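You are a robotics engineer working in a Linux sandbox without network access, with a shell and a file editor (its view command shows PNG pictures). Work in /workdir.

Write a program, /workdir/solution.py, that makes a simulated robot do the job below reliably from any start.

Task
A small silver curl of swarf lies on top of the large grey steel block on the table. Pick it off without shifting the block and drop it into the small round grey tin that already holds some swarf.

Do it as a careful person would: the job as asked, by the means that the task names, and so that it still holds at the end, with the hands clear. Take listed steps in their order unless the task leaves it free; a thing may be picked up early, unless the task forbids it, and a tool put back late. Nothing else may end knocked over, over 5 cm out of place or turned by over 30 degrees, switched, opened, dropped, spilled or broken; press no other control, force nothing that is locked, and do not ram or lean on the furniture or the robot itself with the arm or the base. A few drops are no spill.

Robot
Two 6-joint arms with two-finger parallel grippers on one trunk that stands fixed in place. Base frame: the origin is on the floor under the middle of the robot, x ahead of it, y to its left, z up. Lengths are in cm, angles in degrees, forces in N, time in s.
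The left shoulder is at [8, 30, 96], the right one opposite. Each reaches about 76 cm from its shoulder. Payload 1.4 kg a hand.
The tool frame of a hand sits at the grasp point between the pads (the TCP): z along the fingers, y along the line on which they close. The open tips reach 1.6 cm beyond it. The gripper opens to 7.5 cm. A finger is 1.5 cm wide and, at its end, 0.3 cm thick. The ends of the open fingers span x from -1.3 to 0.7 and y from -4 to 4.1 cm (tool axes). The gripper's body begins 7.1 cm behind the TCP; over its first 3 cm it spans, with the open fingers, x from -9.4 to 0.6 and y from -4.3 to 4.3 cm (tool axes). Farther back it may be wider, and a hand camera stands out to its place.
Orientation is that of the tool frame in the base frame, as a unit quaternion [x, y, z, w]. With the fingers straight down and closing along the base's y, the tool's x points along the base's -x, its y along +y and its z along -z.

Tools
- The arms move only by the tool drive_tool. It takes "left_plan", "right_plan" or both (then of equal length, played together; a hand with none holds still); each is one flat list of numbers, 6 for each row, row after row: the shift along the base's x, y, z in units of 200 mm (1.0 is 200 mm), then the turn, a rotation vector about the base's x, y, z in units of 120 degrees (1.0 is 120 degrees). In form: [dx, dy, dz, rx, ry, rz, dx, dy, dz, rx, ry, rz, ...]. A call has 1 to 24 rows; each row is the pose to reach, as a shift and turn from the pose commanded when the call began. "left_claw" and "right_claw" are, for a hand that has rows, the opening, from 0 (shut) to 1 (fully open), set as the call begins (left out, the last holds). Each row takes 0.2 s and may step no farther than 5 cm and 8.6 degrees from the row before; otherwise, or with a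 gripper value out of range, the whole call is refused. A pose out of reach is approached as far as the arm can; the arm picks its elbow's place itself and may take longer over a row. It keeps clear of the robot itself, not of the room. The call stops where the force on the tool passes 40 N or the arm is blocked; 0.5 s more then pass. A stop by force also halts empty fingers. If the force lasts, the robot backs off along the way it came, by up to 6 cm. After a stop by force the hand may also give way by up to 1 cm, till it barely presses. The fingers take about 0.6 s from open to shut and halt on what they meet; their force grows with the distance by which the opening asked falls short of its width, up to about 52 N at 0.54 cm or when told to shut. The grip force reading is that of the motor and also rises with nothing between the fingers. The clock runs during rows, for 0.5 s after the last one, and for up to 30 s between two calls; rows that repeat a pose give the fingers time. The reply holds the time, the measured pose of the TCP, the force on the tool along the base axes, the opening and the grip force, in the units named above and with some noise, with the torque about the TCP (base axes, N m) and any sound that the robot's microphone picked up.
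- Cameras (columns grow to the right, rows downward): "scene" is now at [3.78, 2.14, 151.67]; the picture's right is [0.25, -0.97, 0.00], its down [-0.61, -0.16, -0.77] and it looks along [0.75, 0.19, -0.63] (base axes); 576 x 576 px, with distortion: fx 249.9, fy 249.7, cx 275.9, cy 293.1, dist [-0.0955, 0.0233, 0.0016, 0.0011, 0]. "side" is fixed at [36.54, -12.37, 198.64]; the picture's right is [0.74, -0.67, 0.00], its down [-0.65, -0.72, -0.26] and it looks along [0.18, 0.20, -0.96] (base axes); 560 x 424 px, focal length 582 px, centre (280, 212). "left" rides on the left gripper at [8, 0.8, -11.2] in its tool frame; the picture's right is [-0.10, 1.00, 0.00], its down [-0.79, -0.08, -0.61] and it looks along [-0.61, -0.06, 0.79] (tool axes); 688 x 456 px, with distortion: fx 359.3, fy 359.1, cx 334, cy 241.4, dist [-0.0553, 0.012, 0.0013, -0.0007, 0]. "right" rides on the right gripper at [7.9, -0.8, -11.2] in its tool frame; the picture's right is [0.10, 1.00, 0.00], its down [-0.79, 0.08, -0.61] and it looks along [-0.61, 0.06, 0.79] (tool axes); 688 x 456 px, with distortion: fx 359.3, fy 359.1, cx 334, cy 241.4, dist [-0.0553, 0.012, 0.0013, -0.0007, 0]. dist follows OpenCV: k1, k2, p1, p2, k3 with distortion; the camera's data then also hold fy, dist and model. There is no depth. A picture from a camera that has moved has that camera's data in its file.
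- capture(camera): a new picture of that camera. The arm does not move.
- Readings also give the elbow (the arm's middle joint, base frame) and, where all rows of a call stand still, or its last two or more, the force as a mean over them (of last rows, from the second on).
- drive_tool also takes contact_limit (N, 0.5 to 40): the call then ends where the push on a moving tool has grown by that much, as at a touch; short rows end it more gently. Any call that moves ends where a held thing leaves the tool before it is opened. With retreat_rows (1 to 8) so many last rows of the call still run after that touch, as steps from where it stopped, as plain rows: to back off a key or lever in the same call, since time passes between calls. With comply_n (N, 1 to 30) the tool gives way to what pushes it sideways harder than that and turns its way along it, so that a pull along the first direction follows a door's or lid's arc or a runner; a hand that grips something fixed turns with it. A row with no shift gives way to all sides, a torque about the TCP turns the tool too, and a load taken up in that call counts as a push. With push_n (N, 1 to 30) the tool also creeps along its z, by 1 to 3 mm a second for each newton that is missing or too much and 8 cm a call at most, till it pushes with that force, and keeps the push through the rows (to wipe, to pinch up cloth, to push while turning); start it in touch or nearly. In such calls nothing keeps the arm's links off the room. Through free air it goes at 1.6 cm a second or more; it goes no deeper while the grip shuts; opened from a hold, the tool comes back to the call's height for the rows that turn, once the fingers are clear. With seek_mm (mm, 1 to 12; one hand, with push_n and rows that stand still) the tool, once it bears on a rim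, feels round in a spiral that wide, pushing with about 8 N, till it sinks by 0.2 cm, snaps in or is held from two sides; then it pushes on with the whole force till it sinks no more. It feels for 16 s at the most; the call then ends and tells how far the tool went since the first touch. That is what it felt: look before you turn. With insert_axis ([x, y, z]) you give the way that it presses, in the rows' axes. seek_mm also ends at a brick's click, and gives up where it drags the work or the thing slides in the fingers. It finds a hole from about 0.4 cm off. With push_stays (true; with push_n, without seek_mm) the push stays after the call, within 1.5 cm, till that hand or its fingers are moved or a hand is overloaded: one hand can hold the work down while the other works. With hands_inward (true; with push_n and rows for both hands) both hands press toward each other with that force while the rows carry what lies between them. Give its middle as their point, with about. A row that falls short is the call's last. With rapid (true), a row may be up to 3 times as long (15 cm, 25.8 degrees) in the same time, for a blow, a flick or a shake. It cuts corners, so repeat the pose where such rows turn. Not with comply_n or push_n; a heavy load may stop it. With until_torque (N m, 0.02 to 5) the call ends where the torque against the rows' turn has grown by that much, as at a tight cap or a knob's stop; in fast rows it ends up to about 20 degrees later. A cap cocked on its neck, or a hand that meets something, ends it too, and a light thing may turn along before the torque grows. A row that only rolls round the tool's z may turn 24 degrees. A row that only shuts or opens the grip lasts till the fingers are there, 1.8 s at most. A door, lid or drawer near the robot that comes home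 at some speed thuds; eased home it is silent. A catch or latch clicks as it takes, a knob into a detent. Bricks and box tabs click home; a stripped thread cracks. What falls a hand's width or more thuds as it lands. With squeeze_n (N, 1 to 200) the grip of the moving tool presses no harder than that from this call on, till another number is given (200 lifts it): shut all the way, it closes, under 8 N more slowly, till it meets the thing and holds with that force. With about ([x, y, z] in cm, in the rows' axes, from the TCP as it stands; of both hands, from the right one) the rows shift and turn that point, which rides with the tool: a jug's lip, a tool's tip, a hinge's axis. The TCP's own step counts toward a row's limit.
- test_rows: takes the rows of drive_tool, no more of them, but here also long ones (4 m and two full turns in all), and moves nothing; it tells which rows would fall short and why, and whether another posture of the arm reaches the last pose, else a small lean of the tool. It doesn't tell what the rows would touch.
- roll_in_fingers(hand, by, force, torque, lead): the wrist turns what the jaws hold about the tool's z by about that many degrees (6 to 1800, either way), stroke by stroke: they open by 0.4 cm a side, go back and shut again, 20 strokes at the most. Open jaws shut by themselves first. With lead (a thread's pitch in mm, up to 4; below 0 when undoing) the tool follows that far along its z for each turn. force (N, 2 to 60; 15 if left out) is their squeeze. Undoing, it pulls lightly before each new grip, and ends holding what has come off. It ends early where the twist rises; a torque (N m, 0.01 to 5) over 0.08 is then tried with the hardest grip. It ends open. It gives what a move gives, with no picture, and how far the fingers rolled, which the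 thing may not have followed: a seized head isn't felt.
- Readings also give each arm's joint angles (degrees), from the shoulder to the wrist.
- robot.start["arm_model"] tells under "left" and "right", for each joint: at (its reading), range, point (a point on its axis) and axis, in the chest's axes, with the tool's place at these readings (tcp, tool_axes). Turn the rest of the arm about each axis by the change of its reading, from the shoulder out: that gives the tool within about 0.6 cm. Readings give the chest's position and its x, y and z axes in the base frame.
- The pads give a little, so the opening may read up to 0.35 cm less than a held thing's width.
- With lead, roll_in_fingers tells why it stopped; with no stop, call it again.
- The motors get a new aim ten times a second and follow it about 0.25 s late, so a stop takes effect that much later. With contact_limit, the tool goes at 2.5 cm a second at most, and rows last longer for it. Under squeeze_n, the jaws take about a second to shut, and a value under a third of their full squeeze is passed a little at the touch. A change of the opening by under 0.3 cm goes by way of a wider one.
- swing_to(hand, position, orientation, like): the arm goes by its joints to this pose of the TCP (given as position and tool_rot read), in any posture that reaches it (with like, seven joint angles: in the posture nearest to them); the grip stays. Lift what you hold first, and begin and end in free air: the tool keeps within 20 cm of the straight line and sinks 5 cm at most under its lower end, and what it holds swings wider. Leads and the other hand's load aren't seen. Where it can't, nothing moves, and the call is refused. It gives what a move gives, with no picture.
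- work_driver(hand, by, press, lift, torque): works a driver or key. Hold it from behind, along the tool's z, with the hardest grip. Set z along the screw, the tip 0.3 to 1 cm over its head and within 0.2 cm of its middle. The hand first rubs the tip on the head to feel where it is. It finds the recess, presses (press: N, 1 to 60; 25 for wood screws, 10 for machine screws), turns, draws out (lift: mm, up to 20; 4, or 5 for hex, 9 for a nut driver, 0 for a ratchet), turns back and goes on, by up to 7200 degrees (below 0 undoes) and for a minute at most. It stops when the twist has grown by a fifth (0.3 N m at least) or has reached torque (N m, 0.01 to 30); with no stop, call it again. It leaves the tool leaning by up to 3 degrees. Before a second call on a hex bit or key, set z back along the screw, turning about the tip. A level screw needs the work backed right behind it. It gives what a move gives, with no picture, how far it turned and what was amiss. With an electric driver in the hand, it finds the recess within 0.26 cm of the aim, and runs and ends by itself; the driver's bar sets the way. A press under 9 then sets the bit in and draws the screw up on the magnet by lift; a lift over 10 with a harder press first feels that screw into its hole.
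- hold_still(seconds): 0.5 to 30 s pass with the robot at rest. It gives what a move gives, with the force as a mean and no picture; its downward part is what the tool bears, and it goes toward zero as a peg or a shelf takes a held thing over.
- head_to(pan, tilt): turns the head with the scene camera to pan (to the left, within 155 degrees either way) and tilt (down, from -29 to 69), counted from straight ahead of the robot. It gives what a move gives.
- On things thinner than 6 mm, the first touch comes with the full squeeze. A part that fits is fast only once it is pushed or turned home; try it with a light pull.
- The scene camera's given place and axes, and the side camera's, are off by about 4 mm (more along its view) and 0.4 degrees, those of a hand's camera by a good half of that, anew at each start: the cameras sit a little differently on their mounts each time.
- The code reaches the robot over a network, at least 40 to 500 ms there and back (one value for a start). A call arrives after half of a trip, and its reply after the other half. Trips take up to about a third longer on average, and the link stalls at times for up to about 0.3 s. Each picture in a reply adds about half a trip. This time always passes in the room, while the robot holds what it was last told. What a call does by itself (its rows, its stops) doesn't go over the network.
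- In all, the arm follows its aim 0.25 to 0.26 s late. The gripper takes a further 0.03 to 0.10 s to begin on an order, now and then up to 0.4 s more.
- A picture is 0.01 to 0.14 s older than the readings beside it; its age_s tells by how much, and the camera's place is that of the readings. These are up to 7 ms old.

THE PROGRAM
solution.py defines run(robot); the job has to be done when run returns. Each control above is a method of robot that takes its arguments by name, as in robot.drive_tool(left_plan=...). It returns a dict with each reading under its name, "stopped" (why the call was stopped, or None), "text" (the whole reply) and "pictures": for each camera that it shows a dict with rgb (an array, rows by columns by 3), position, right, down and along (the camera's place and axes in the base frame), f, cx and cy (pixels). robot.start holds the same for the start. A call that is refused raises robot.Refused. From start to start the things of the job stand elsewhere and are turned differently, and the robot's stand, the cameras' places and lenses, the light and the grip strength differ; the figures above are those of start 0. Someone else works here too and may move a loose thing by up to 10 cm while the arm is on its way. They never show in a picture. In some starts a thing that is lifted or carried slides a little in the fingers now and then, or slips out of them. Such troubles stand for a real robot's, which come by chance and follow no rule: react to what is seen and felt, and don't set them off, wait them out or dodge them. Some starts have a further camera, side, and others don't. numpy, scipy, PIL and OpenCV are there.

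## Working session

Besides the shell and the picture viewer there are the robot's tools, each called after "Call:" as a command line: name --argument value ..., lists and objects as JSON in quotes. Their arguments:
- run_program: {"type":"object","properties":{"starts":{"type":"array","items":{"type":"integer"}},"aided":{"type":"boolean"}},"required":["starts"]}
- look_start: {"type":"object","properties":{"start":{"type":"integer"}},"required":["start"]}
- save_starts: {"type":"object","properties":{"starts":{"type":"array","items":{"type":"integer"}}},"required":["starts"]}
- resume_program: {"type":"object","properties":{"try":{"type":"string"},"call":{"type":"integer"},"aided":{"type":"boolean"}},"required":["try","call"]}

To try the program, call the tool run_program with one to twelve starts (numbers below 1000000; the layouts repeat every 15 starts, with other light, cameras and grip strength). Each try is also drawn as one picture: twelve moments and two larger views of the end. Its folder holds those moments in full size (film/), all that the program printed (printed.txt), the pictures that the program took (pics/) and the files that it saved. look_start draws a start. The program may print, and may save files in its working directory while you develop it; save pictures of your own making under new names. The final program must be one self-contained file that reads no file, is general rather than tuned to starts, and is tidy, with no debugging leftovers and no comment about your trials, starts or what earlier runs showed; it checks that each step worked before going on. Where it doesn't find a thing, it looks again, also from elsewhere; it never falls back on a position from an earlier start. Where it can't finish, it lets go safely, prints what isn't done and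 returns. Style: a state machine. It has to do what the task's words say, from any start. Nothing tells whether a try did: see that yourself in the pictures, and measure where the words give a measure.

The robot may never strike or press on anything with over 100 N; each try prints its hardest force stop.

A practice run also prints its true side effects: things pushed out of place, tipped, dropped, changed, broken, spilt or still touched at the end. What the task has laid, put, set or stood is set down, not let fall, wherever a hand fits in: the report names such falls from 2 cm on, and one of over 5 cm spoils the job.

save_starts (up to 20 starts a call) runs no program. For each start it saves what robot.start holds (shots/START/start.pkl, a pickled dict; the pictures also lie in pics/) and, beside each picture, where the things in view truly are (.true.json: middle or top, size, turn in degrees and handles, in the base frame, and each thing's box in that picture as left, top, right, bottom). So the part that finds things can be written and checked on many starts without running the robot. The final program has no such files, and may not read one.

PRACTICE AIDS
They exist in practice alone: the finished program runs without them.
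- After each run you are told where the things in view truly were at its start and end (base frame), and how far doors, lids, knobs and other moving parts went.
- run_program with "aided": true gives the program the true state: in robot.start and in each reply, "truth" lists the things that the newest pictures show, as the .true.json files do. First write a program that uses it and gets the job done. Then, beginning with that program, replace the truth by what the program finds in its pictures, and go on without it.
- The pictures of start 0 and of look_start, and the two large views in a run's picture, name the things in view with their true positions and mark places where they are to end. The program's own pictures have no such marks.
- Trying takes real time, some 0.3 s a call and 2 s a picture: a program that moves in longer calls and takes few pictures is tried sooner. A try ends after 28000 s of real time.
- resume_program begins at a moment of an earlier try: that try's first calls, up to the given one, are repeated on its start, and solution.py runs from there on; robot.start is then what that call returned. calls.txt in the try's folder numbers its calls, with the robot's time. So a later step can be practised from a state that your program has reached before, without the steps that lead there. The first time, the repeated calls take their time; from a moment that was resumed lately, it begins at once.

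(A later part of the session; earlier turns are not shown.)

```bash
cd /workdir && ls && cat build.sh && wc -l src/*.py && cat src/a_head.py src/b_vis.py
```

```text
benchset
blockviews.pkl
brief.py
build.sh
collect.py
crops.py
curl.py
data.py
data2.py
data3.py
devlib.py
devlog.py
exp1.py
exp2.py
exp3.py
exp4.py
final.py
held.py
kin.py
mont.py
mot.py
pics
reach.py
rec.py
replay.py
runs
shots
showcurl.py
solution.py
src
src_v1
src_v2
st_f.py
st_slip.py
start0
summ.py
t_clear.py
t_curl.py
t_curl2.py
t_curl3.py
t_det.py
t_det2.py
t_fing.py
t_fing2.py
t_fing3.py
t_fric.py
t_h2.py
t_hand.py
t_helix.py
t_lag.py
t_log.py
t_plan.py
t_plan2.py
t_route.py
t_scene.py
t_tin.py
t_tin2.py
tableviews.pkl
tinviews.pkl
trace.py
view
vis.py
#!/bin/bash
cd /workdir; cat src/a_head.py src/b_vis.py src/c_hand.py src/d_job.py > final.py
cat final.py "$@" > solution.py
   45 src/a_head.py
  303 src/b_vis.py
  307 src/c_hand.py
  418 src/d_job.py
 1073 total
"""Picks the curl of swarf off the steel block and drops it into the tin.

The head camera finds the block and the tin by their outlines. A hand camera finds the curl by its coils, and tells
from the block's edges or the tin's rim how far the hand truly lies from its readings. Job is the state machine.
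Lengths are in cm and, outside rotation vectors, angles in degrees.
"""
from collections import Counter
from contextlib import suppress
from enum import Enum, auto
from itertools import cycle, islice, product

import cv2
import numpy as np
from scipy.spatial.transform import Rotation

UP = np.array([0.0, 0.0, 1.0])

# Sizes of the things.
BENCH_Z = 90.0
BLOCK = np.array([6.5, 17.8, 16.6])
TIN_RADIUS, TIN_FOOT_RADIUS, TIN_FLOOR_RADIUS, TIN_HEIGHT, TIN_DEPTH = 4.4, 4.0, 3.65, 5.0, 4.7
CURL_RADIUS, CURL_LENGTH, CURL_TURNS, CURL_HEIGHT = 0.4, 2.25, 3.25, 0.55

# Shape of a hand in its tool axes. Balls are (x, y, z, radius).
FULL_OPENING = 7.5
TIP_CORNER = np.array([0.55, 0.0, 1.63])
FINGER_EDGE = np.array([[0.55, 2.02, -4.0], [0.55, 0.76, -0.9], [0.55, 0.32, 1.63], [0.55, 0.03, 1.63],
                        [-0.59, 0.03, 1.62], [-1.94, 0.03, 0.0], [-3.22, 0.03, -2.0]])
FINGER_HULL = np.array([[0.6, 0, 1.65], [0.6, 0.35, 1.65], [-0.6, 0, 1.65], [0.6, 2.6, -5.5], [0.6, 2.6, -7.1],
                        [0.6, 0, -7.1], [-9.4, 0, -7.1]])
BODY_HULL = np.array(list(product((-9.4, 0.7), (-4.3, 4.3), (-6.5, -9.0))))
BODY_BALLS = np.array([[x, y, -8.5, 1.8] for x, y in product((-8, -4, -0.8), (-4.5, 0, 4.5))]
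                      + [[-4.3, 0, -13, 4], [-4.3, 0, -19, 4], [8, 0, -11.5, 3], [4, 0, -13.5, 1.5]])
FINGER_BALLS = np.array([[0, -2.2, 0.9, 0.8], [0, 2.2, 0.9, 0.8], [-1.5, -2.5, -3, 2.2], [-1.5, 2.5, -3, 2.2]])
FOREARM_RADIUS = 5.0
DEAD_BAND = np.array([0.25, 0.8, 0.5, 0.5, 0.35, 0.25])
RAISE_ARM = np.array([0, -1, 0, 0, 0, 0])

# Handling.
PICK_PLAY, LET_GO_PLAY, EMPTY_WIDTH, SQUEEZE_N = 2.3, 1.0, 0.3, 15
BODY_GAP, TRAVEL_GAP = 0.8, 3.5
JOINT_MARGINS = (26, 18, 9)
HEAD_POSES = ((10, 40), (-10, 45), (30, 45), (0, 55), (-30, 35))  # Pan, tilt.
BLOCK_VIEWPOINTS = ((24, 30, 1), (22, 45, -1), (20, 15, 1))  # Distance, steepest pitch, side.
MAX_VISITS = 6


# Vision


def turn(vector):
    return Rotation.from_rotvec(vector).as_matrix()


def turn_of(matrix):
    return Rotation.from_matrix(matrix).as_rotvec()


def length(v):
    return np.linalg.norm(v, axis=-1)


def unit(v):
    return v / np.maximum(length(v), 1e-9)[..., None]


def blur(image, sigma):
    return cv2.GaussianBlur(image.astype(np.float32), (0, 0), sigma)


def sample(image, uv):
    """Bilinear values of a float32 image at pixels of any array shape; 0 outside."""
    flat = np.asarray(uv, np.float32).reshape(-1, 2)
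    padded = np.zeros(((len(flat) // 1024 + 1) * 1024, 2), np.float32)
    padded[:len(flat)] = flat
    values = cv2.remap(image, padded.reshape(-1, 1024, 2), None, cv2.INTER_LINEAR)
    return values.reshape(len(padded), -1)[:len(flat)].reshape(uv.shape[:-1] + image.shape[2:])


def grid(step, x, y, z):
    xs, ys = np.meshgrid(np.arange(*x, step), np.arange(*y, step))
    return np.c_[xs.ravel(), ys.ravel(), np.full(xs.size, z)]


def best_apart(places, scores, count, gap):
    """Indices of the best scores whose places lie at least gap apart."""
    scores, chosen = scores.copy(), []
    while len(chosen) < count and np.isfinite(scores).any():
        chosen.append(int(np.argmax(scores)))
        scores[length(places - places[chosen[-1]]) < gap] = -np.inf
    return chosen


class View:
    """A picture with its lens model, the camera's pose (R, p) and a mask of the pixels that are free to use."""
    BINS = 12

    def __init__(self, picture):
        self.R = Rotation.from_matrix(np.column_stack([picture[k] for k in ("right", "down", "along")])).as_matrix()
        self.p = np.array(picture["position"], float)
        self.f = np.array([picture["f"], picture.get("fy", picture["f"])], float)
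        self.c = np.array([picture["cx"], picture["cy"]], float)
        self.dist = np.array(picture.get("dist", np.zeros(5)), float)
        log = np.log(np.asarray(picture["rgb"], np.float32)[..., :3] + 12)
        self.grey = log.mean(axis=2)
        self.channels = np.dstack([blur(self.grey, 0.7), 2 * blur(log[..., 1] - log[..., 2], 1.2)])
        self.free = np.ones_like(self.grey)

    def pixels(self, q):
        """Pixels of points given in the camera's axes."""
        depth = np.maximum(q[..., 2], 1e-3)
        x, y = np.clip(q[..., 0] / depth, -2, 2), np.clip(q[..., 1] / depth, -2, 2)
        k1, k2, p1, p2, k3 = self.dist
        r2 = x * x + y * y
        radial = 1 + r2 * (k1 + r2 * (k2 + r2 * k3))
        u = x * radial + 2 * p1 * x * y + p2 * (r2 + 2 * x * x)
        v = y * radial + p1 * (r2 + 2 * y * y) + 2 * p2 * x * y
        return np.stack([u, v], -1) * self.f + self.c

    def project(self, points):
        return self.pixels((points - self.p) @ self.R)

    def edge_maps(self, slack):
        """Per direction of the normal, how clearly (0 to 1) an edge runs within slack pixels."""
        gx, gy = (cv2.Sobel(self.channels, cv2.CV_32F, *d, scale=1 / 8) for d in ((1, 0), (0, 1)))
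        a, b = blur((gx * gx - gy * gy).sum(2), 1.0), blur((2 * gx * gy).sum(2), 1.0)
        strength = np.hypot(a, b) / (np.hypot(a, b) + 0.025 ** 2) * self.free
        angle = np.arctan2(b, a)
        disc = cv2.getStructuringElement(cv2.MORPH_ELLIPSE, (2 * slack + 1,) * 2)
        maps = []
        for k in range(self.BINS):
            m = strength * np.exp(5 * (np.cos(angle - 2 * np.pi * k / self.BINS) - 1))
            m = blur(cv2.dilate(m.astype(np.float32), disc), 0.5 * slack + 0.5)
            maps.append(m - 0.7 * cv2.blur(m, (8 * slack + 13,) * 2))
        return np.array(maps)

    def edge_support(self, maps, q, tangents):
        """Edge map values for outline points and tangents given in the camera's axes."""
        uv = self.pixels(q)
        d = self.pixels(q + 0.1 * tangents) - uv
        k = np.rint(np.arctan2(d[..., 0], -d[..., 1]) * self.BINS / np.pi).astype(int) % self.BINS
        h, w = self.free.shape
        u, v = np.rint(uv[..., 0]).astype(int), np.rint(uv[..., 1]).astype(int)
        inside = (u >= 0) & (u < w) & (v >= 0) & (v < h)
        return maps[k, v.clip(0, h - 1), u.clip(0, w - 1)] * inside


def block_outline(eye, count):
    """Points and tangents on the block's edges (origin: middle of its top), and which of them each eye sees well."""
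    half = BLOCK / 2
    eye = np.asarray(eye) + half * UP
    top_open = eye[..., 2] - half[2] > 0.2 * length(eye[..., :2])
    points, tangents, seen = [], [], []
    for axis, si, sj in product(range(3), (-1, 1), (-1, 1)):
        i, j = [k for k in range(3) if k != axis]
        n = max(3, round(count * BLOCK[axis] / BLOCK.max()))
        line = np.zeros((n, 3))
        line[:, axis] = ((np.arange(n) + 0.5) / n - 0.5) * (BLOCK[axis] - 0.6)
        line[:, i], line[:, j] = si * half[i], sj * half[j]
        points.append(line - half * UP)
        tangents.append(np.tile(np.eye(3)[axis], (n, 1)))
        if axis == 2:
            shown = (si * eye[..., i] > half[i]) != (sj * eye[..., j] > half[j])
        else:
            shown = (si * eye[..., i] > half[i] + 1) | (top_open & (sj > 0))
        seen.append(np.repeat(np.asarray(shown)[..., None], n, -1))
    return np.vstack(points), np.vstack(tangents), np.concatenate(seen, -1)


def tin_outline(eye, count):
    """Points and tangents on the tin's rim, foot and floor (origin: middle of its rim), and which each eye sees."""
    a = np.arange(count) * 2 * np.pi / count
    ring, along = np.c_[np.cos(a), np.sin(a), 0 * a], np.c_[-np.sin(a), np.cos(a), 0 * a]
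    eye = np.asarray(eye)[..., None, :]
    foot, floor = TIN_FOOT_RADIUS * ring - TIN_HEIGHT * UP, TIN_FLOOR_RADIUS * ring - TIN_DEPTH * UP
    through = floor + (eye - floor) * TIN_DEPTH / (eye[..., 2:] + TIN_DEPTH)
    foot_seen = ((eye - foot) * (ring - (TIN_RADIUS - TIN_FOOT_RADIUS) / TIN_HEIGHT * UP)).sum(-1) > 0
    floor_seen = length(through) < TIN_RADIUS - 0.5
    return (np.vstack([TIN_RADIUS * ring, foot, floor]), np.vstack([along] * 3),
            np.concatenate([np.ones_like(foot_seen), foot_seen, floor_seen], -1))


def finger_edges(width):
    """Points and tangents on the edges of both fingers, in tool axes."""
    points, tangents = [], []
    for side in (-1, 1):
        corners = (FINGER_EDGE + [0, width / 2, 0]) * [1, side, 1]
        for a, b, n in zip(corners[:-1], corners[1:], (10, 14, 5, 5, 8, 8)):
            points.append(a + (b - a) * ((np.arange(n) + 0.5) / n)[:, None])
            tangents.append(np.tile(unit(b - a), (n, 1)))
    return np.vstack(points), np.vstack(tangents)


def scan_outline(view, maps, outline, count, places, R):
    """Mean edge support of an outline turned by R at each of the places."""
    points, tangents, seen = outline((view.p - places) @ R, count)
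    used = seen.any(0)
    q = ((places - view.p) @ view.R)[:, None] + points[used] @ R.T @ view.R
    support = view.edge_support(maps, q.astype(np.float32), tangents[used] @ R.T @ view.R)
    return (support * seen[:, used]).sum(1) / seen.sum(1)


def nearest_edges(view, uv, tangents, normals, window):
    """The best edge within window pixels across each outline point, and how far to trust it (0 to 1)."""
    offsets = np.arange(-window - 1, window + 1.01, 0.25)
    across = uv[:, None] + offsets[:, None] * normals[:, None]
    profile = sample(view.channels, across[:, :, None] + np.arange(-2, 3)[:, None] * tangents[:, None, None]).mean(2)
    slope, offsets = length(profile[:, 4:] - profile[:, :-4]), offsets[2:-2]
    peaks = np.zeros_like(slope)
    peaks[:, 1:-1] = slope[:, 1:-1] * ((slope[:, 1:-1] >= slope[:, :-2]) & (slope[:, 1:-1] > slope[:, 2:]))
    best = np.argmax(peaks / (peaks + 0.06) * np.exp(-0.5 * (offsets / window) ** 2), 1)
    height = peaks[np.arange(len(best)), best]
    return uv + offsets[best, None] * normals, height ** 2 / (height ** 2 + 0.02 ** 2)


def spread(shift, degrees):
    """Standard deviations of a pose: along the base axes, then about them. Each takes one number or three."""
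    return np.r_[np.broadcast_to(shift, 3), np.radians(np.broadcast_to(degrees, 3))]


def fit_outline(view, outline, count, R, p, pivot, sd, windows, guess=np.zeros(6)):
    """Pulls an outline onto the picture's edges, from a guess of its shift and its turn about pivot.

    What the edges leave open stays as in the pose (R, p), which is known within sd.
    Returns the new pose and the share of the outline found on edges.
    """

    def pose(x):
        D = turn(x[3:])
        return D @ R, D @ (p - pivot) + pivot + x[:3]

    def place(x, points):
        Rx, px = pose(x)
        return view.project(points @ Rx.T + px)

    x, share = guess, 0.0
    for window in windows:
        Rx, px = pose(x)
        points, tangents, seen = outline((view.p - px) @ Rx, count)
        uv = place(x, points)
        tangents = unit(place(x, points + 0.1 * tangents) - uv)
        normals = np.c_[-tangents[:, 1], tangents[:, 0]]
        for side in (-1, 1):
            seen = seen & (sample(view.free, uv + side * (window + 2) * normals) > 0.99)
        if seen.sum() < 10:
            return R, p, 0.0
        points, normals = points[seen], normals[seen]
        target, trust = nearest_edges(view, uv[seen], tangents[seen], normals, window)
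        for _ in range(4):
            now = place(x, points)
            miss = ((target - now) * normals).sum(1)
            J = np.column_stack([((place(x + 1e-4 * e, points) - now) * normals).sum(1) / 1e-4 for e in np.eye(6)])
            weight = trust / (1 + (miss / (0.3 * window)) ** 2) ** 2 / max(1.0, 0.3 * window) ** 2
            x = x + np.linalg.solve(J.T * weight @ J + np.diag(sd ** -2), J.T * weight @ miss - x / sd ** 2)
        share = float(np.mean(trust * (np.abs(miss) < 1.3)))
    return (*pose(x), share)


def search_outline(view, outline, R, p, pivot, sd):
    """Like fit_outline, for a pose that may be too far off for the edges to pull it in."""
    points, tangents, seen = outline((view.p - p) @ R, 20)
    points, tangents = points[seen] @ R.T + p, tangents[seen] @ R.T
    guesses = np.random.default_rng(0).normal(size=(12000, 6)) * sd
    turns = turn(guesses[:, 3:]).transpose(0, 2, 1)
    q = ((points - pivot) @ turns + pivot + guesses[:, None, :3] - view.p) @ view.R
    scores = view.edge_support(view.edge_maps(5), q.astype(np.float32), tangents @ turns @ view.R).mean(1)
    fits = [fit_outline(view, outline, 60, R, p, pivot, sd, (10, 7, 5, 3, 2, 2), guesses[i])
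            for i in best_apart(guesses / sd, scores, 6, 1.0)]
    return max(fits, key=lambda fit: fit[2] - 0.01 * length(turn_of(fit[0] @ R.T) / sd[3:]) ** 2)


def find_block(view):
    """The block's axes and the middle of its top, anywhere on the bench, or None."""
    places = grid(1.25, (30, 95), (-55, 55), BENCH_Z + BLOCK[2])
    maps = view.edge_maps(2)
    turns = [turn(UP * a) for a in np.radians(np.arange(-90, 90, 10))]
    scores = np.array([scan_outline(view, maps, block_outline, 8, places, R) for R in turns])
    R, top, share = max((fit_outline(view, block_outline, 30, turns[scores[:, i].argmax()], places[i], places[i],
                                     spread([3, 3, 0.5], [0.01, 0.01, 10]), (5, 4, 3, 2, 2))
                         for i in best_apart(places, scores.max(0), 6, 3.0)), key=lambda fit: fit[2])
    return (R, np.r_[top[:2], BENCH_Z + BLOCK[2]]) if share > 0.85 else None


def find_tin(view):
    """The middle of the tin's rim, anywhere on the bench, or None."""
    places = grid(0.6, (30, 95), (-55, 55), BENCH_Z + TIN_HEIGHT)
    scores = scan_outline(view, view.edge_maps(1), tin_outline, 28, places, np.eye(3))
    _, rim, share = max((fit_outline(view, tin_outline, 48, np.eye(3), places[i], places[i],
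                                     spread([2, 2, 0.01], 0.01), (3, 2, 2))
                         for i in best_apart(places, scores, 3, 3.0)), key=lambda fit: fit[2])
    return rim if share > 0.85 else None


def helix(yaw, phase):
    """The curl's wire about its middle, with its axis turned by yaw from the base's y."""
    t = np.linspace(-0.5, 0.5, 100)
    a = 2 * np.pi * CURL_TURNS * t + np.radians(phase)
    return np.c_[CURL_RADIUS * np.sin(a), CURL_LENGTH * t, CURL_RADIUS * np.cos(a)] @ turn(np.radians(yaw) * UP).T


def wire_maps(view, scale):
    """Thin lines darker than their ground, and thin lines of either shade; scale is in pixels per cm."""
    levels = np.clip((blur(view.grey, 0.6) - 2.4) * 79, 0, 255)
    contrast = (cv2.medianBlur(np.uint8(np.rint(levels)), 2 * int(0.8 * scale) + 1) - levels) / 32
    return [np.tanh(m) * view.free for m in (np.maximum(contrast, 0), np.abs(contrast))]


def match_curl(view, wires, place):
    """The best match of the curl's coils near a place: its score (up to 1), middle and yaw."""
    centre = view.project(place)
    J = (view.project(place + 0.1 * np.eye(3)) - centre) / 0.1
    scale = np.linalg.norm(J, 2)
    half, slack = int(1.6 * scale) + 2, np.ceil(1.3 * length(J[:2].T)).astype(int)
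    patches = [cv2.getRectSubPix(m, (2 * (half + slack) + 1).tolist(), centre.tolist()) for m in wires]
    patches = [patch - blur(patch, 0.15 * scale) for patch in patches]

    def score(yaw, phase):
        drawn = np.zeros((2 * half + 1,) * 2, np.uint8)
        wire = np.int32((helix(yaw, phase) @ J + half) * 16)
        cv2.polylines(drawn, [wire], False, 255, max(1, round(0.09 * scale)), cv2.LINE_AA, 4)
        drawn = blur(drawn, 0.6 + 0.02 * scale)
        drawn -= blur(drawn, 0.15 * scale)
        likeness = np.maximum(*[cv2.matchTemplate(patch, drawn, cv2.TM_CCOEFF_NORMED) for patch in patches])
        _, peak, _, at = cv2.minMaxLoc(likeness)
        return peak, yaw, phase, at

    best = max(score(yaw, phase) for yaw, phase in product(range(-90, 90, 12), range(0, 360, 60)))
    for step in (1, 0.5):
        best = max(score(best[1] + 6 * step * i, best[2] + 30 * step * j) for i, j in product((-1, 0, 1), repeat=2))
    middle = place.copy()
    for _ in range(3):
        middle[:2] += np.linalg.lstsq(J[:2].T, centre + best[3] - slack - view.project(middle), rcond=None)[0]
    return best[0], middle, best[1]


def find_curl(view, places, count, least):
    """Middle and yaw of a curl that matches with a score of at least least, or None.

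    Of the places, the count that look most like a small wiry spot are tried.
    """
    if len(places) == 0:
        return None
    scale = view.f[0] / np.median((places - view.p) @ view.R[:, 2])
    wires = wire_maps(view, scale)
    spot = blur(wires[1], 0.5 * scale) / (blur(wires[1], 1.6 * scale) + 0.02)
    chosen = best_apart(places, sample(spot, view.project(places)), count, 1.8)
    score, middle, yaw = max((match_curl(view, wires, places[i]) for i in chosen), key=lambda match: match[0])
    return (middle, yaw) if score >= least else None
```

```bash
cd /workdir && cat src/c_hand.py
```

```text
# Motion


class Trouble(Exception):
    """A step did not work out."""


def attitude(azimuth, pitch, roll=0.0):
    """Tool axes with the fingers pointing along azimuth and pitch (below level), rolled about themselves."""
    return Rotation.from_euler("ZYZ", [azimuth, 90 + pitch, roll], degrees=True).as_matrix()


def heading(azimuth):
    return np.array([np.cos(np.radians(azimuth)), np.sin(np.radians(azimuth)), 0.0])


def pinch_point(pitch):
    """The point between the pads, in tool axes, where a curl lies when the tips are just off its support."""
    ahead = np.clip((pitch - 45) * 0.018, -0.55, 0.6)
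    return TIP_CORNER + np.array([ahead, 0, CURL_HEIGHT - 0.1]) @ attitude(0, pitch)


class Hand:
    """One arm: its kinematics, its camera, and how far it truly lies from its readings.

    Poses passed in and out are true ones as far as that is known; R and p are as read, and aim holds the joint
    angles of the pose last commanded.
    """

    def __init__(self, robot, side):
        self.robot, self.side = robot, side
        self.outward = 1 if side == "left" else -1
        start = robot.start
        model = start["arm_model"][side]
        chest, axes = np.array(start["chest position"]), np.array(start["chest axes"])
        self.moving = [i for i, (low, high) in enumerate(model["range"]) if high > low]
        self.at = np.array(model["at"])[self.moving]
        self.points = np.array(model["point"])[self.moving] @ axes + chest
        self.axes = unit(np.array(model["axis"])[self.moving] @ axes)
        self.tcp, self.tool = np.array(model["tcp"]) @ axes + chest, (np.array(model["tool_axes"]) @ axes).T
        self.low, self.high = np.array(model["range"], float)[self.moving].T
        self.low[2] = 16  # The elbow's stretched position: keeps it bent one way.
        self.forget_error()
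        self.pinch = pinch_point(45)
        self.note(start)
        self.aim = self.joints()
        view = View(start["pictures"][side])
        self.given_mount = self.mount = (self.R.T @ view.R, (view.p - self.p) @ self.R)
        aside = 30 * self.outward
        self.home = self.solve(attitude(aside, 55), self.points[0] + 29 * heading(aside) + 15 * UP)

    def forget_error(self):
        self.turn_error, self.shift_error = np.eye(3), np.zeros(3)

    def note(self, reply):
        self.p = np.array(reply[self.side + "_position"])
        self.R = Rotation.from_quat(reply[self.side + "_tool_rot"]).as_matrix()
        self.q = np.array(reply[self.side + "_joint angles"])[self.moving]
        self.width = reply[self.side + "_width"]
        return reply

    def pose(self):
        return self.turn_error @ self.R, self.p + self.shift_error

    def pinch_place(self):
        R, p = self.pose()
        return p + R @ self.pinch

    def bearing(self, point):
        x, y, _ = point - self.points[0]
        return np.degrees(np.arctan2(y, x))

    def distance(self, points):
        return length((points - self.points[0])[..., :2])

    def forward(self, q):
        """The tool's pose as it would be read, and each joint's place and axis."""
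        R, t, points, axes = np.eye(3), np.zeros(3), [], []
        for point, axis, angle in zip(self.points, self.axes, np.radians(q - self.at)):
            points.append(R @ point + t)
            axes.append(R @ axis)
            R = R @ cv2.Rodrigues(axis * angle)[0]
            t = points[-1] - R @ point
        return R @ self.tool, R @ self.tcp + t, np.array(points), np.array(axes)

    def solve(self, R, p, margin=1.0, q=None):
        """Joint angles that bring the tool to a pose with margin degrees to spare, or None."""
        R, p = self.turn_error.T @ R, p - self.shift_error
        q = np.array([-self.bearing(p), 25, 90, 10, 90, 0]) if q is None else q
        for _ in range(40):
            now_R, now_p, points, axes = self.forward(q)
            miss = np.r_[p - now_p, 20 * turn_of(R @ now_R.T)]
            if length(miss) < 0.01:
                return q if np.all((q > self.low + margin) & (q < self.high - margin)) else None
            J = np.vstack([np.cross(axes, now_p - points).T, 20 * axes.T])
            step = np.degrees(np.linalg.solve(J.T @ J + 0.5 * np.eye(6), J.T @ miss))
            q = np.clip(q + step * 25 / max(25, np.abs(step).max()), self.low, self.high)
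        return None

    def joints(self):
        """The model's joint angles for the pose that is read."""
        q = self.solve(*self.pose(), margin=-1, q=self.q)
        return self.q if q is None else q

    def balls(self, q, fingers):
        """Middles and radii of balls that fill the forearm and the hand."""
        R, p, points, _ = self.forward(q)
        balls = np.vstack([BODY_BALLS, FINGER_BALLS]) if fingers else BODY_BALLS
        offsets = np.vstack([balls[:, :3] @ R.T, np.linspace(points[2], points[3], 8) - p])
        return offsets @ self.turn_error.T + p + self.shift_error, np.r_[balls[:, 3], [FOREARM_RADIUS] * 8]

    def drive(self, aims, **options):
        """Commands one row for each set of joint angles. Returns why the call was stopped, or None."""
        R0, p0, _, _ = self.forward(self.aim)
        plan = [float(x) for R, p, _, _ in map(self.forward, aims)
                for x in np.r_[(p - p0) / 20, np.degrees(turn_of(R @ R0.T)) / 120]]
        stopped = self.note(self.robot.drive_tool(**{self.side + "_plan": plan}, **options))["stopped"]
        self.aim = self.joints() if stopped else aims[-1]
        return stopped

    def path(self, stations, step):
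        """Joint angles, row by row, through joint-space stations: step cm a row at most, easing in and out."""
        dense = np.vstack([stations[0]] + [np.linspace(a, b, 21)[1:] for a, b in zip(stations, stations[1:])])
        poses = [self.forward(q) for q in dense]
        tool_rows = [max(length(b[1] - a[1]) / step, np.degrees(length(turn_of(b[0] @ a[0].T))) / 6.5, 1e-6)
                     for a, b in zip(poses, poses[1:])]
        joint_rows = np.abs(np.diff(dense, axis=0)).max(1) / (2 * step)
        rows = np.r_[0, np.cumsum(np.maximum(tool_rows, joint_rows))]
        marks = np.linspace(0, rows[-1], int(np.ceil(rows[-1])) + 1)
        marks = np.convolve(np.r_[0, 0, marks, marks[-1], marks[-1], marks[-1]], [0.25, 0.5, 0.25], "valid")
        return np.column_stack([np.interp(marks, rows, joint) for joint in dense.T])

    def follow(self, stations, step=3.5):
        """Moves through joint-space stations and comes to rest. Returns why it stopped, or None.

        Each joint is led by the angle by which friction makes it trail its command: the angle measured at the start
        while it goes a little further the same way, else its usual one.
        """
        path = self.path([self.joints(), *stations], step)
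        aims, lead = [], self.aim - path[0]
        way = np.sign(lead) * (np.abs(lead) > 0.4 * DEAD_BAND)
        for q, moved in zip(path[1:], np.diff(path, axis=0)):
            rate = np.abs(moved) / np.where(np.sign(moved) == way, 6.0, 0.3)
            lead = lead + np.minimum(rate, 0.6) * (DEAD_BAND * np.sign(moved) - lead)
            aims.append(q + lead)
        for chunk in np.array_split(np.array(aims), -(-len(aims) // 24)):
            stopped = self.drive(chunk)
            if stopped:
                return stopped
        self.settle()
        return None

    def settle(self):
        """Waits till the soft arm has come to rest."""
        for _ in range(4):
            before = self.p
            self.note(self.robot.hold_still(seconds=0.5))
            if length(self.p - before) < 0.08:
                break

    def nudge(self, shift):
        R, p, _, _ = self.forward(self.aim)
        q = self.solve(self.turn_error @ R, p + self.shift_error + shift, q=self.aim)
        if q is None or self.drive([q, q]):
            raise Trouble("the arm does not get where it should")

    def touch_down(self, depth):
        """Sinks in small steps till the fingertips rest on something; False if they do not within depth."""
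        heights = [self.p[2]]
        while heights[0] - heights[-1] < depth:
            self.nudge(-0.4 * UP)
            heights.append(self.p[2])
            if len(heights) > 2 and heights[-3] - heights[-1] < 0.25:
                self.nudge(0.4 * UP)
                return True
        return False

    def grip(self, width):
        self.drive([self.aim] * 6, squeeze_n=SQUEEZE_N, **{self.side + "_claw": min(1.0, width / FULL_OPENING)})

    def look(self):
        """A picture placed where the camera is believed to be, with the hand itself masked out."""
        view = View(self.robot.capture(camera=self.side)["pictures"][self.side])
        self.R = view.R @ self.given_mount[0].T
        self.p = view.p - self.R @ self.given_mount[1]
        self.place(view)
        R, p = self.pose()
        mask = np.zeros(view.free.shape, np.uint8)
        fingers = [(FINGER_HULL + [0, self.width / 2, 0]) * [1, side, 1] for side in (-1, 1)]
        for hull in fingers + [BODY_HULL]:
            cv2.fillConvexPoly(mask, cv2.convexHull(np.rint(view.project(hull @ R.T + p)).astype(np.int32)), 1)
        view.free = 1 - cv2.dilate(mask, np.ones((5, 5))).astype(np.float32)
        return view

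    def place(self, view):
        R, p = self.pose()
        view.R, view.p = R @ self.mount[0], R @ self.mount[1] + p

    def calibrate(self, view):
        """Finds the camera's true mounting from the fingers' outline in its picture; False if that is unclear."""
        view.R, view.p = self.given_mount
        view.free[:] = 1
        points, tangents = finger_edges(self.width)

        def outline(eye, _):
            return points, tangents, np.ones(np.shape(eye)[:-1] + (len(points),), bool)

        places = np.array(list(product(np.arange(-0.8, 0.81, 0.08), repeat=3)))
        scores = scan_outline(view, view.edge_maps(1), outline, 0, places, np.eye(3))
        R, p, share = max((fit_outline(view, outline, 0, np.eye(3), places[i], view.p, spread(0.25, 0.2), (4, 3, 2, 2))
                           for i in best_apart(places, scores, 3, 0.25)), key=lambda fit: fit[2])
        if share > 0.7:
            self.mount = (R.T @ view.R, R.T @ (view.p - p))
        return share > 0.7

    def correct(self, seen_R, seen_p, true_R, true_p):
        """Updates the hand's error from a thing of known pose that its camera placed elsewhere."""
        D = true_R @ seen_R.T
        self.shift_error = true_p + D @ (self.pose()[1] - seen_p) - self.p
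        self.turn_error = D @ self.turn_error


class Bench:
    """Where the block and the tin stand, and how an arm gets about between them."""

    def __init__(self):
        self.block_axes = self.block_top = self.tin_rim = None

    def known(self):
        return self.tin_rim is not None

    def room(self, points):
        """How far points lie from the block and the tin."""
        block = np.abs((points - self.block_top) @ self.block_axes + BLOCK[2] / 2 * UP) - BLOCK / 2
        offset = points - self.tin_rim
        tin = np.stack([length(offset[..., :2]) - TIN_RADIUS, offset[..., 2]], -1)
        return np.minimum(length(np.maximum(block, 0)), length(np.maximum(tin, 0)))

    def gap(self, hand, q, fingers):
        """How close an arm comes to the block, the tin or the bench."""
        middles, radii = hand.balls(q, fingers)
        return np.min(np.minimum(self.room(middles), middles[:, 2] - BENCH_Z) - radii)

    def block_places(self):
        """Where a curl may lie on the block."""
        x, y, _ = BLOCK / 2 - 0.4
        return grid(0.25, (-x, x), (-y, y), CURL_HEIGHT) @ self.block_axes.T + self.block_top

    def in_sight(self, eye, places):
        """Which of the places neither the block nor the tin hides from an eye."""
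        sight_lines = places[..., None, :] + np.arange(0, 24, 1.5)[:, None] * unit(eye - places)[..., None, :]
        return self.room(sight_lines).min(-1) > 0.3

    def shown(self, view, places):
        """Which of the places a hand picture shows closely and unhidden."""
        free = cv2.erode(view.free, np.ones((15, 15)), borderValue=0)
        return ((sample(free, view.project(places)) > 0.99) & (length(view.p - places) < 46)
                & self.in_sight(view.p, places))

    def postures(self, hand, points, azimuth, pitches, margins):
        """The first pitch at which the pinch point gets to all points with the arm clear, and the joints there.

        The joints keep the first of the margins from their limits that allows it.
        """
        for margin, pitch in product(margins, pitches):
            R = attitude(azimuth, pitch)
            postures = []
            for point in points:
                q = hand.solve(R, point - R @ hand.pinch, margin)
                if q is None or self.gap(hand, q, fingers=False) < BODY_GAP:
                    break
                postures.append(q)
            else:
                return pitch, postures
        return None, None

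    def survey_posture(self, hand, target, distance, steepest, first_side):
        """Joints that show a target beside the fingers, from above: the hand is rolled with its camera to one side."""
        for back, pitch, side in product((0, 6), range(steepest, -10, -5), (first_side, -first_side)):
            R = attitude(hand.bearing(target) - 22 * side, pitch, -90 * side)
            ray = R @ hand.mount[0] @ unit(np.array([0.52 * side, -0.12, 1]))
            q = hand.solve(R, target - (distance + back) * ray - R @ hand.mount[1], 8)
            if q is not None and self.gap(hand, q, fingers=True) > TRAVEL_GAP:
                return q
        return None

    def route(self, hand, goal):
        """Stations to the goal: straight in the joints if that is clear, else with the arm raised on the way.

        From either end, the gap round the arm has to widen to TRAVEL_GAP: quickly if there is such a way.
        """
        first = hand.joints()
        ends = [(hand.forward(q)[1], self.gap(hand, q, fingers=True)) for q in (first, goal)]

        def clear(q, widening):
            tcp = hand.forward(q)[1]
            needed = min(TRAVEL_GAP, *(gap + widening * length(tcp - p) - 0.3 for p, gap in ends))
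            return self.gap(hand, q, fingers=True) > needed

        rises = sorted(product((0, 5, 10, 18), repeat=2), key=sum)
        for widening, via, (up, down) in product((0.25, 0.08, 0), ([], [hand.home]), rises):
            stations = [first + up * RAISE_ARM, *via, goal + down * RAISE_ARM, goal]
            if all(clear(q, widening) for a, b in zip([first, *stations], stations) for q in np.linspace(a, b, 24)):
                return stations
        raise Trouble("there is no clear way for the arm")
```

```bash
cd /workdir && cat src/d_job.py
```

```text
# The job


class State(Enum):
    PREPARE = auto()
    LOCATE = auto()
    SEARCH_BLOCK = auto()
    SEARCH_BENCH = auto()
    APPROACH = auto()
    GRASP = auto()
    CARRY = auto()
    PUT_BACK = auto()
    RELEASE = auto()
    CHECK = auto()
    DONE = auto()
    FAILED = auto()


class Job:
    """Each state has a method of its name that does one step, checks it and returns the next state."""

    def __init__(self, robot):
        self.robot = robot
        self.hands = [Hand(robot, side) for side in ("left", "right")]
        self.hand = self.hands[0]
        self.bench = Bench()
        self.viewpoints = cycle(BLOCK_VIEWPOINTS)
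        self.curl = self.curl_yaw = None  # Where the curl was last seen lying.
        self.left_at = None  # Where the fingers last had it.
        self.azimuth = self.pitch = self.opening = None
        self.holding = False
        self.problem = "the job was not begun"

    def run(self):
        state, visits = State.PREPARE, Counter()
        while state not in (State.DONE, State.FAILED) and visits[state] < MAX_VISITS:
            visits[state] += 1
            try:
                state = getattr(self, state.name.lower())()
            except (Trouble, self.robot.Refused) as trouble:
                state = self.report(trouble, State.PREPARE if state is State.PREPARE else State.LOCATE)
        self.finish()
        if state is State.DONE:
            print("Done: the curl is in the tin.")
        else:
            print(f"Not done: the curl has not been put into the tin, as {self.problem}.")

    def report(self, problem, state):
        self.problem = str(problem)
        print(f"Setback: {problem}.")
        return state

    def go_on(self):
        """The state that follows from what is known of the curl's whereabouts."""
        if self.holding:
            return State.CARRY
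        if self.left_at is None or self.above_block(self.left_at, 6):
            return State.SEARCH_BLOCK
        return State.CHECK if self.in_mouth(self.left_at) else State.SEARCH_BENCH

    # States

    def prepare(self):
        """Calibrates the hand cameras and parks both hands above bench height, out of the head camera's way."""
        for hand in self.hands:
            calibrated = hand.calibrate(View(self.robot.start["pictures"][hand.side]))
            R, p = hand.pose()
            raised = hand.solve(R, p + max(0.0, BENCH_Z + 6 - p[2]) * UP, q=hand.q)
            if hand.follow([hand.q + 15 * RAISE_ARM if raised is None else raised, hand.home]):
                raise Trouble(f"the {hand.side} arm was stopped on its way up")
            if not calibrated:
                hand.calibrate(hand.look())
        return State.LOCATE

    def locate(self):
        """Finds the block and the tin with the head camera, turning the head if need be."""
        self.park()
        if not self.holding:
            self.hand.forget_error()
        block = tin = None
        for pose in (None, *HEAD_POSES):
            if pose:
                self.robot.head_to(pan=pose[0], tilt=pose[1])
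            view = self.head_view()
            block = block or find_block(view)
            tin = find_tin(view) if tin is None else tin
            if block and tin is not None:
                (self.bench.block_axes, self.bench.block_top), self.bench.tin_rim = block, tin
                return self.go_on()
        return self.report(f"the {'tin' if block else 'block'} was not found", State.FAILED)

    def search_block(self):
        """Looks for the curl on the block's top, from other sides if the first does not show it."""
        top = self.bench.block_top
        self.use(self.hands_for(top)[0])
        for distance, steepest, side in islice(self.viewpoints, len(BLOCK_VIEWPOINTS)):
            view = self.survey(top, distance, steepest, side * self.hand.outward)
            if view is None:
                continue
            self.sight_block(view, spread(1.0, 3.0))
            places = self.bench.block_places()
            if self.spot_curl(view, places[self.bench.shown(view, places)], 16, 0.5):
                return State.APPROACH
        return self.report("the curl was not found on the block", State.SEARCH_BENCH)

    def search_bench(self):
        """Looks over all of the bench that the hands reach, beginning where the curl was lost."""
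        origin = self.bench.block_top if self.left_at is None else self.left_at
        places = self.bench_places()
        looks = np.zeros(len(places))
        for side in (1, -1) * 6:
            target = places[np.argmin(length((places - origin)[:, :2]) + 12 * looks)]
            self.use(min(self.hands, key=lambda hand: hand.distance(target)))
            view = self.survey(target, 30, 55, side * self.hand.outward)
            looks += length(places - target) < 8
            if view is not None:
                looks += self.bench.shown(view, places)
                if self.spot_on_bench(view, places, 0.4):
                    return State.APPROACH
        return self.report("the curl was found neither on the block nor on the bench", State.FAILED)

    def approach(self):
        """Brings the open fingers to a little short of the curl."""
        on_block = self.above_block(self.curl)
        hands = [self.hand] if on_block else self.hands_for(self.curl)
        hand = next((hand for hand in hands if self.plan_grasp(hand) and self.plan_release(hand)[0]), None)
        if hand is None:
            return self.report("no hand can take the curl from where it lies to the tin", State.FAILED)
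        self.use(hand)
        hand.pinch = pinch_point(self.pitch)
        self.travel(self.posture(self.standoff()))
        hand.grip(self.opening)
        if on_block:
            self.sight_block(hand.look(), spread(0.7, 1.5))
        return State.GRASP

    def grasp(self):
        """Lowers the fingers round the curl, pinches it and lifts it."""
        self.left_at = self.curl
        if self.lower_to_block() if self.above_block(self.curl) else self.lower_to_bench():
            self.hand.grip(0)
            self.holding = self.hand.width > EMPTY_WIDTH
        self.lift(3)
        if not self.holding:
            raise Trouble("the fingers did not get hold of the curl")
        return State.CARRY

    def carry(self):
        """Takes the curl to above the tin and makes sure with the hand camera that the tin is there."""
        tin = find_tin(self.head_view())
        if tin is not None:
            self.bench.tin_rim = tin
        pitch, postures = self.plan_release(self.hand)
        if pitch is None:
            return self.report("the tin is out of this hand's reach", State.PUT_BACK)
        self.azimuth, self.pitch = self.hand.bearing(self.bench.tin_rim), pitch
        self.travel(postures[0], 2.5)
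        self.sight_tin(self.hand.look(), 1.5, 0.7, 2.5)
        return State.RELEASE

    def put_back(self):
        """Sets the curl down where it was taken from."""
        if not self.plan_grasp(self.hand):
            raise Trouble("the curl cannot be put back")
        self.travel(self.posture(self.curl + 3.5 * UP), 2.5)
        self.bring(self.curl + 1.5 * UP, 1.0)
        self.feel_support()
        self.let_go(3)
        return self.go_on()

    def release(self):
        """Lowers the curl into the tin's mouth as far as the fingers fit, lets go and draws the fingers out."""
        beyond = 0.6 * heading(self.azimuth)
        self.bring(self.bench.tin_rim + beyond + 2.5 * UP, 1.0)
        self.sight_tin(self.hand.look(), 0.5, 0.55, 1.0)
        point = self.bench.tin_rim + beyond
        self.bring(point + self.release_height(point) * UP, 0.8)
        if not self.in_mouth(self.hand.pinch_place()):
            raise Trouble("the fingers did not get into the tin's mouth")
        self.let_go(5)
        return State.CHECK

    def check(self):
        """Makes sure that the curl has neither stayed in the fingers nor landed beside the tin."""
        self.hand.grip(0)
        self.holding = self.hand.width > EMPTY_WIDTH
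        if self.holding:
            return self.report("the curl stayed in the fingers", State.CARRY)
        view = self.survey(self.bench.tin_rim - TIN_HEIGHT * UP, 34, 55, self.hand.outward)
        if view is not None:
            self.sight_tin(view, 1.5, 0.6, 2.5)
            places = self.bench_places()
            if self.spot_on_bench(view, places[length(places - self.bench.tin_rim) < 15], 0.5):
                return self.report("the curl landed beside the tin", State.APPROACH)
        return State.DONE

    def finish(self):
        """Puts a curl that is still held back, and parks the hand."""
        for step in [self.put_back] * self.holding + [self.park] * self.bench.known():
            try:
                step()
            except (Trouble, self.robot.Refused) as trouble:
                print(f"Setback while clearing up: {trouble}.")

    # Seeing

    def head_view(self):
        return View(self.robot.capture(camera="scene")["pictures"]["scene"])

    def survey(self, target, distance, steepest, side):
        """A hand picture of a target from above, past the shut fingers; None if the arm cannot get there."""
        q = self.bench.survey_posture(self.hand, target, distance, steepest, side)
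        if q is None:
            return None
        self.travel(q)
        if self.hand.width > EMPTY_WIDTH:
            self.hand.grip(0)
        return self.hand.look()

    def sight_block(self, view, sd):
        """Corrects the hand's error, and the picture's place, by the block's edges."""
        pose = self.bench.block_axes, self.bench.block_top
        R, p, share = search_outline(view, block_outline, *pose, self.hand.pose()[1], sd)
        if share < 0.75:
            raise Trouble("the hand camera does not show the block where it was")
        self.hand.correct(R, p, *pose)
        self.hand.place(view)

    def sight_tin(self, view, shift_sd, least_share, tolerance):
        """Takes the tin's place from a hand picture, and corrects the hand's height by its rim."""
        rim = self.bench.tin_rim
        _, seen, share = search_outline(view, tin_outline, np.eye(3), rim, self.hand.pose()[1], spread(shift_sd, 1.5))
        if share < least_share or abs(seen[2] - rim[2]) > tolerance or length(seen - rim) > 2 * tolerance:
            raise Trouble("the hand camera does not show the tin where it was")
        self.hand.shift_error[2] += rim[2] - seen[2]
        self.hand.place(view)
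        self.bench.tin_rim = np.r_[seen[:2], rim[2]]

    def spot_curl(self, view, places, count, least):
        found = find_curl(view, places, count, least)
        if found:
            self.curl, self.curl_yaw = found
        return bool(found)

    def spot_on_bench(self, view, places, least):
        """Looks for the curl at those of the places that a picture shows, and makes sure from closer by."""
        if not self.spot_curl(view, places[self.bench.shown(view, places)], 12, least):
            return False
        near = places[length(places - self.curl) < 4]
        for side in (1, -1):
            view = self.survey(self.curl, 24, 45, side * self.hand.outward)
            if view is None:
                continue
            with suppress(Trouble):
                self.sight_tin(view, 1.5, 0.85, 2.5)
            if self.spot_curl(view, near[self.bench.shown(view, near)], 3, 0.48):
                return True
        return False

    def bench_places(self):
        places = grid(0.5, (30, 85), (-60, 60), BENCH_Z + CURL_HEIGHT)
        reach = np.minimum(*[hand.distance(places) for hand in self.hands])
        return places[(reach < 72) & (self.bench.room(places) > 0.5)]

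    def above_block(self, point, margin=0.0):
        offset = (point - self.bench.block_top) @ self.bench.block_axes
        return offset[2] > -1 and np.all(np.abs(offset[:2]) < BLOCK[:2] / 2 + 0.5 + margin)

    def in_mouth(self, point):
        offset = point - self.bench.tin_rim
        return length(offset[:2]) < 2.0 and offset[2] < 1.5

    # Planning

    def hands_for(self, point):
        """The hands in the order of their use for a curl at a point: those that reach the tin, the nearer first."""
        return sorted(self.hands, key=lambda hand: (self.plan_release(hand)[0] is None, hand.distance(point)))

    def standoff(self):
        """Where the approach ends. At the block the camera sees both ends from there, which gives the distance."""
        if self.above_block(self.curl):
            return (self.curl + self.bench.block_top) / 2 + 3.5 * UP - 9 * heading(self.azimuth)
        return self.curl + 4.5 * UP - heading(self.azimuth)

    def plan_grasp(self, hand):
        """Chooses an attitude that takes the curl by its ends or, failing that, across; False if there is none."""
        bearing, on_block = hand.bearing(self.curl), self.above_block(self.curl)
        pitches = range(56, 13, -2) if on_block else range(74, 39, -2)
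        for skew, (across, width) in product((0, -15, 15), ((0, CURL_LENGTH), (90, 2 * CURL_RADIUS))):
            self.azimuth = bearing + (self.curl_yaw + across + skew - bearing + 90) % 180 - 90
            self.opening = width + PICK_PLAY
            points = [self.curl - 0.5 * UP, self.curl + 3.5 * UP, self.standoff()]
            self.pitch, _ = self.bench.postures(hand, points, self.azimuth, pitches, JOINT_MARGINS)
            if self.pitch and (on_block or self.open_to(hand)):
                return True
        return False

    def open_to(self, hand):
        """Whether the planned grasp keeps the fingers off the block and the tin, and the curl in the camera's sight."""
        R, pinch = attitude(self.azimuth, self.pitch), pinch_point(self.pitch)
        fingers = (finger_edges(self.opening)[0] - pinch) @ R.T + self.curl
        eye = R @ (hand.mount[1] - pinch) + self.curl
        return self.bench.room(fingers).min() > 0.2 and self.bench.in_sight(eye, self.curl)

    def plan_release(self, hand):
        rim = self.bench.tin_rim
        points = [rim + 5 * UP, rim + 0.5 * UP]
        return self.bench.postures(hand, points, hand.bearing(rim), range(60, 13, -2), JOINT_MARGINS)

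    def release_height(self, point):
        """The lowest height over a point of the tin's mouth at which the opened fingers and the arm stay clear."""
        R = attitude(self.azimuth, self.pitch)
        edges, _ = finger_edges(self.hand.width + LET_GO_PLAY)
        fingers = (edges - self.hand.pinch) @ R.T + point - self.bench.tin_rim
        over_wall = fingers[length(fingers[:, :2]) > TIN_RADIUS - 0.9]
        for height in np.arange(max(-2.0, 0.8 - over_wall[:, 2].min()), 0.5, 0.25):
            if self.bench.postures(self.hand, [point + height * UP], self.azimuth, [self.pitch], [1])[0]:
                return height
        return 0.5

    def posture(self, point):
        """Joints for the pinch point at the planned attitude, or a flatter one where that is out of reach."""
        _, postures = self.bench.postures(self.hand, [point], self.azimuth, range(self.pitch, 3, -2), [4, 1])
        if postures is None:
            raise Trouble("the arm does not get where it should")
        return postures[0]

    # Moving

    def move(self, stations, step):
        stopped = self.hand.follow(stations, step)
        if self.holding and (stopped or self.hand.width <= EMPTY_WIDTH):
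            self.hand.grip(0)
            if self.hand.width <= EMPTY_WIDTH:
                self.holding, self.left_at = False, self.hand.pinch_place()
                raise Trouble("the curl slipped out of the fingers")
        if stopped:
            raise Trouble(f"the arm was stopped ({stopped})")

    def travel(self, goal, step=3.5):
        self.move(self.bench.route(self.hand, goal), step)

    def bring(self, point, step):
        self.move([self.posture(point)], step)

    def lift(self, height):
        """Goes straight up, and on if the hand had been pressing down and has not risen enough."""
        goal = self.hand.pinch_place() + height * UP
        for _ in range(3):
            self.bring(goal, 1.2)
            if self.hand.pinch_place()[2] > goal[2] - 1.2:
                break

    def let_go(self, height):
        self.hand.grip(self.hand.width + LET_GO_PLAY)
        self.holding, self.left_at = False, self.hand.pinch_place()
        self.lift(height)

    def park(self):
        if np.abs(self.hand.q - self.hand.home).max() > 5:
            self.travel(self.hand.home)

    def use(self, hand):
        if hand is not self.hand:
            self.park()
            self.hand = hand

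    def aligned(self):
        ahead, aside, above = (self.hand.pinch_place() - self.curl) @ turn(np.radians(self.azimuth) * UP)
        return abs(ahead) < 0.25 and abs(aside) < 0.6 and above < 0.12

    def lower_to_block(self):
        """Comes down round the curl, correcting the hand by the block's edges after each step."""
        for height, step in ((3.5, 1.5), (1.4, 0.8), *[(-0.3, 0.6)] * 3):
            self.bring(self.curl + height * UP, step)
            self.sight_block(self.hand.look(), spread([0.2, 0.2, 0.4], 0.5))
            if self.aligned():
                break
        return length(self.hand.pinch_place() - self.curl) < 0.8

    def lower_to_bench(self):
        """Comes down round the curl by sight, feels for the bench, and comes down anew if it stands off the curl."""
        if not self.follow_curl():
            return False
        self.bring(self.curl + 2.8 * UP, 1.5)
        for _ in range(4):
            if not self.follow_curl():
                return False
            self.bring(self.curl + 1.2 * UP, 1.0)
            self.feel_support()
            if not self.follow_curl():
                return False
            if self.aligned():
                break
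            self.lift(2.5)
        return length(self.hand.pinch_place() - self.curl) < 0.8

    def follow_curl(self):
        """Finds the curl on the bench anew from close by; False if it is gone."""
        view = self.hand.look()
        places = self.curl + grid(0.3, (-3, 3), (-3, 3), 0)
        found = find_curl(view, places[self.bench.shown(view, places)], 3, 0.33)
        if not found or abs((found[1] - self.curl_yaw + 90) % 180 - 90) > 25:
            return False
        self.curl = found[0]
        return True

    def feel_support(self):
        """Sets the fingertips down on what the curl lay on, and corrects the hand's height by that."""
        if not self.hand.touch_down(4.0):
            raise Trouble("the fingers found nothing to rest on")
        self.hand.shift_error[2] += self.curl[2] - 0.1 - self.hand.pinch_place()[2]


def run(robot):
    Job(robot).run()
```

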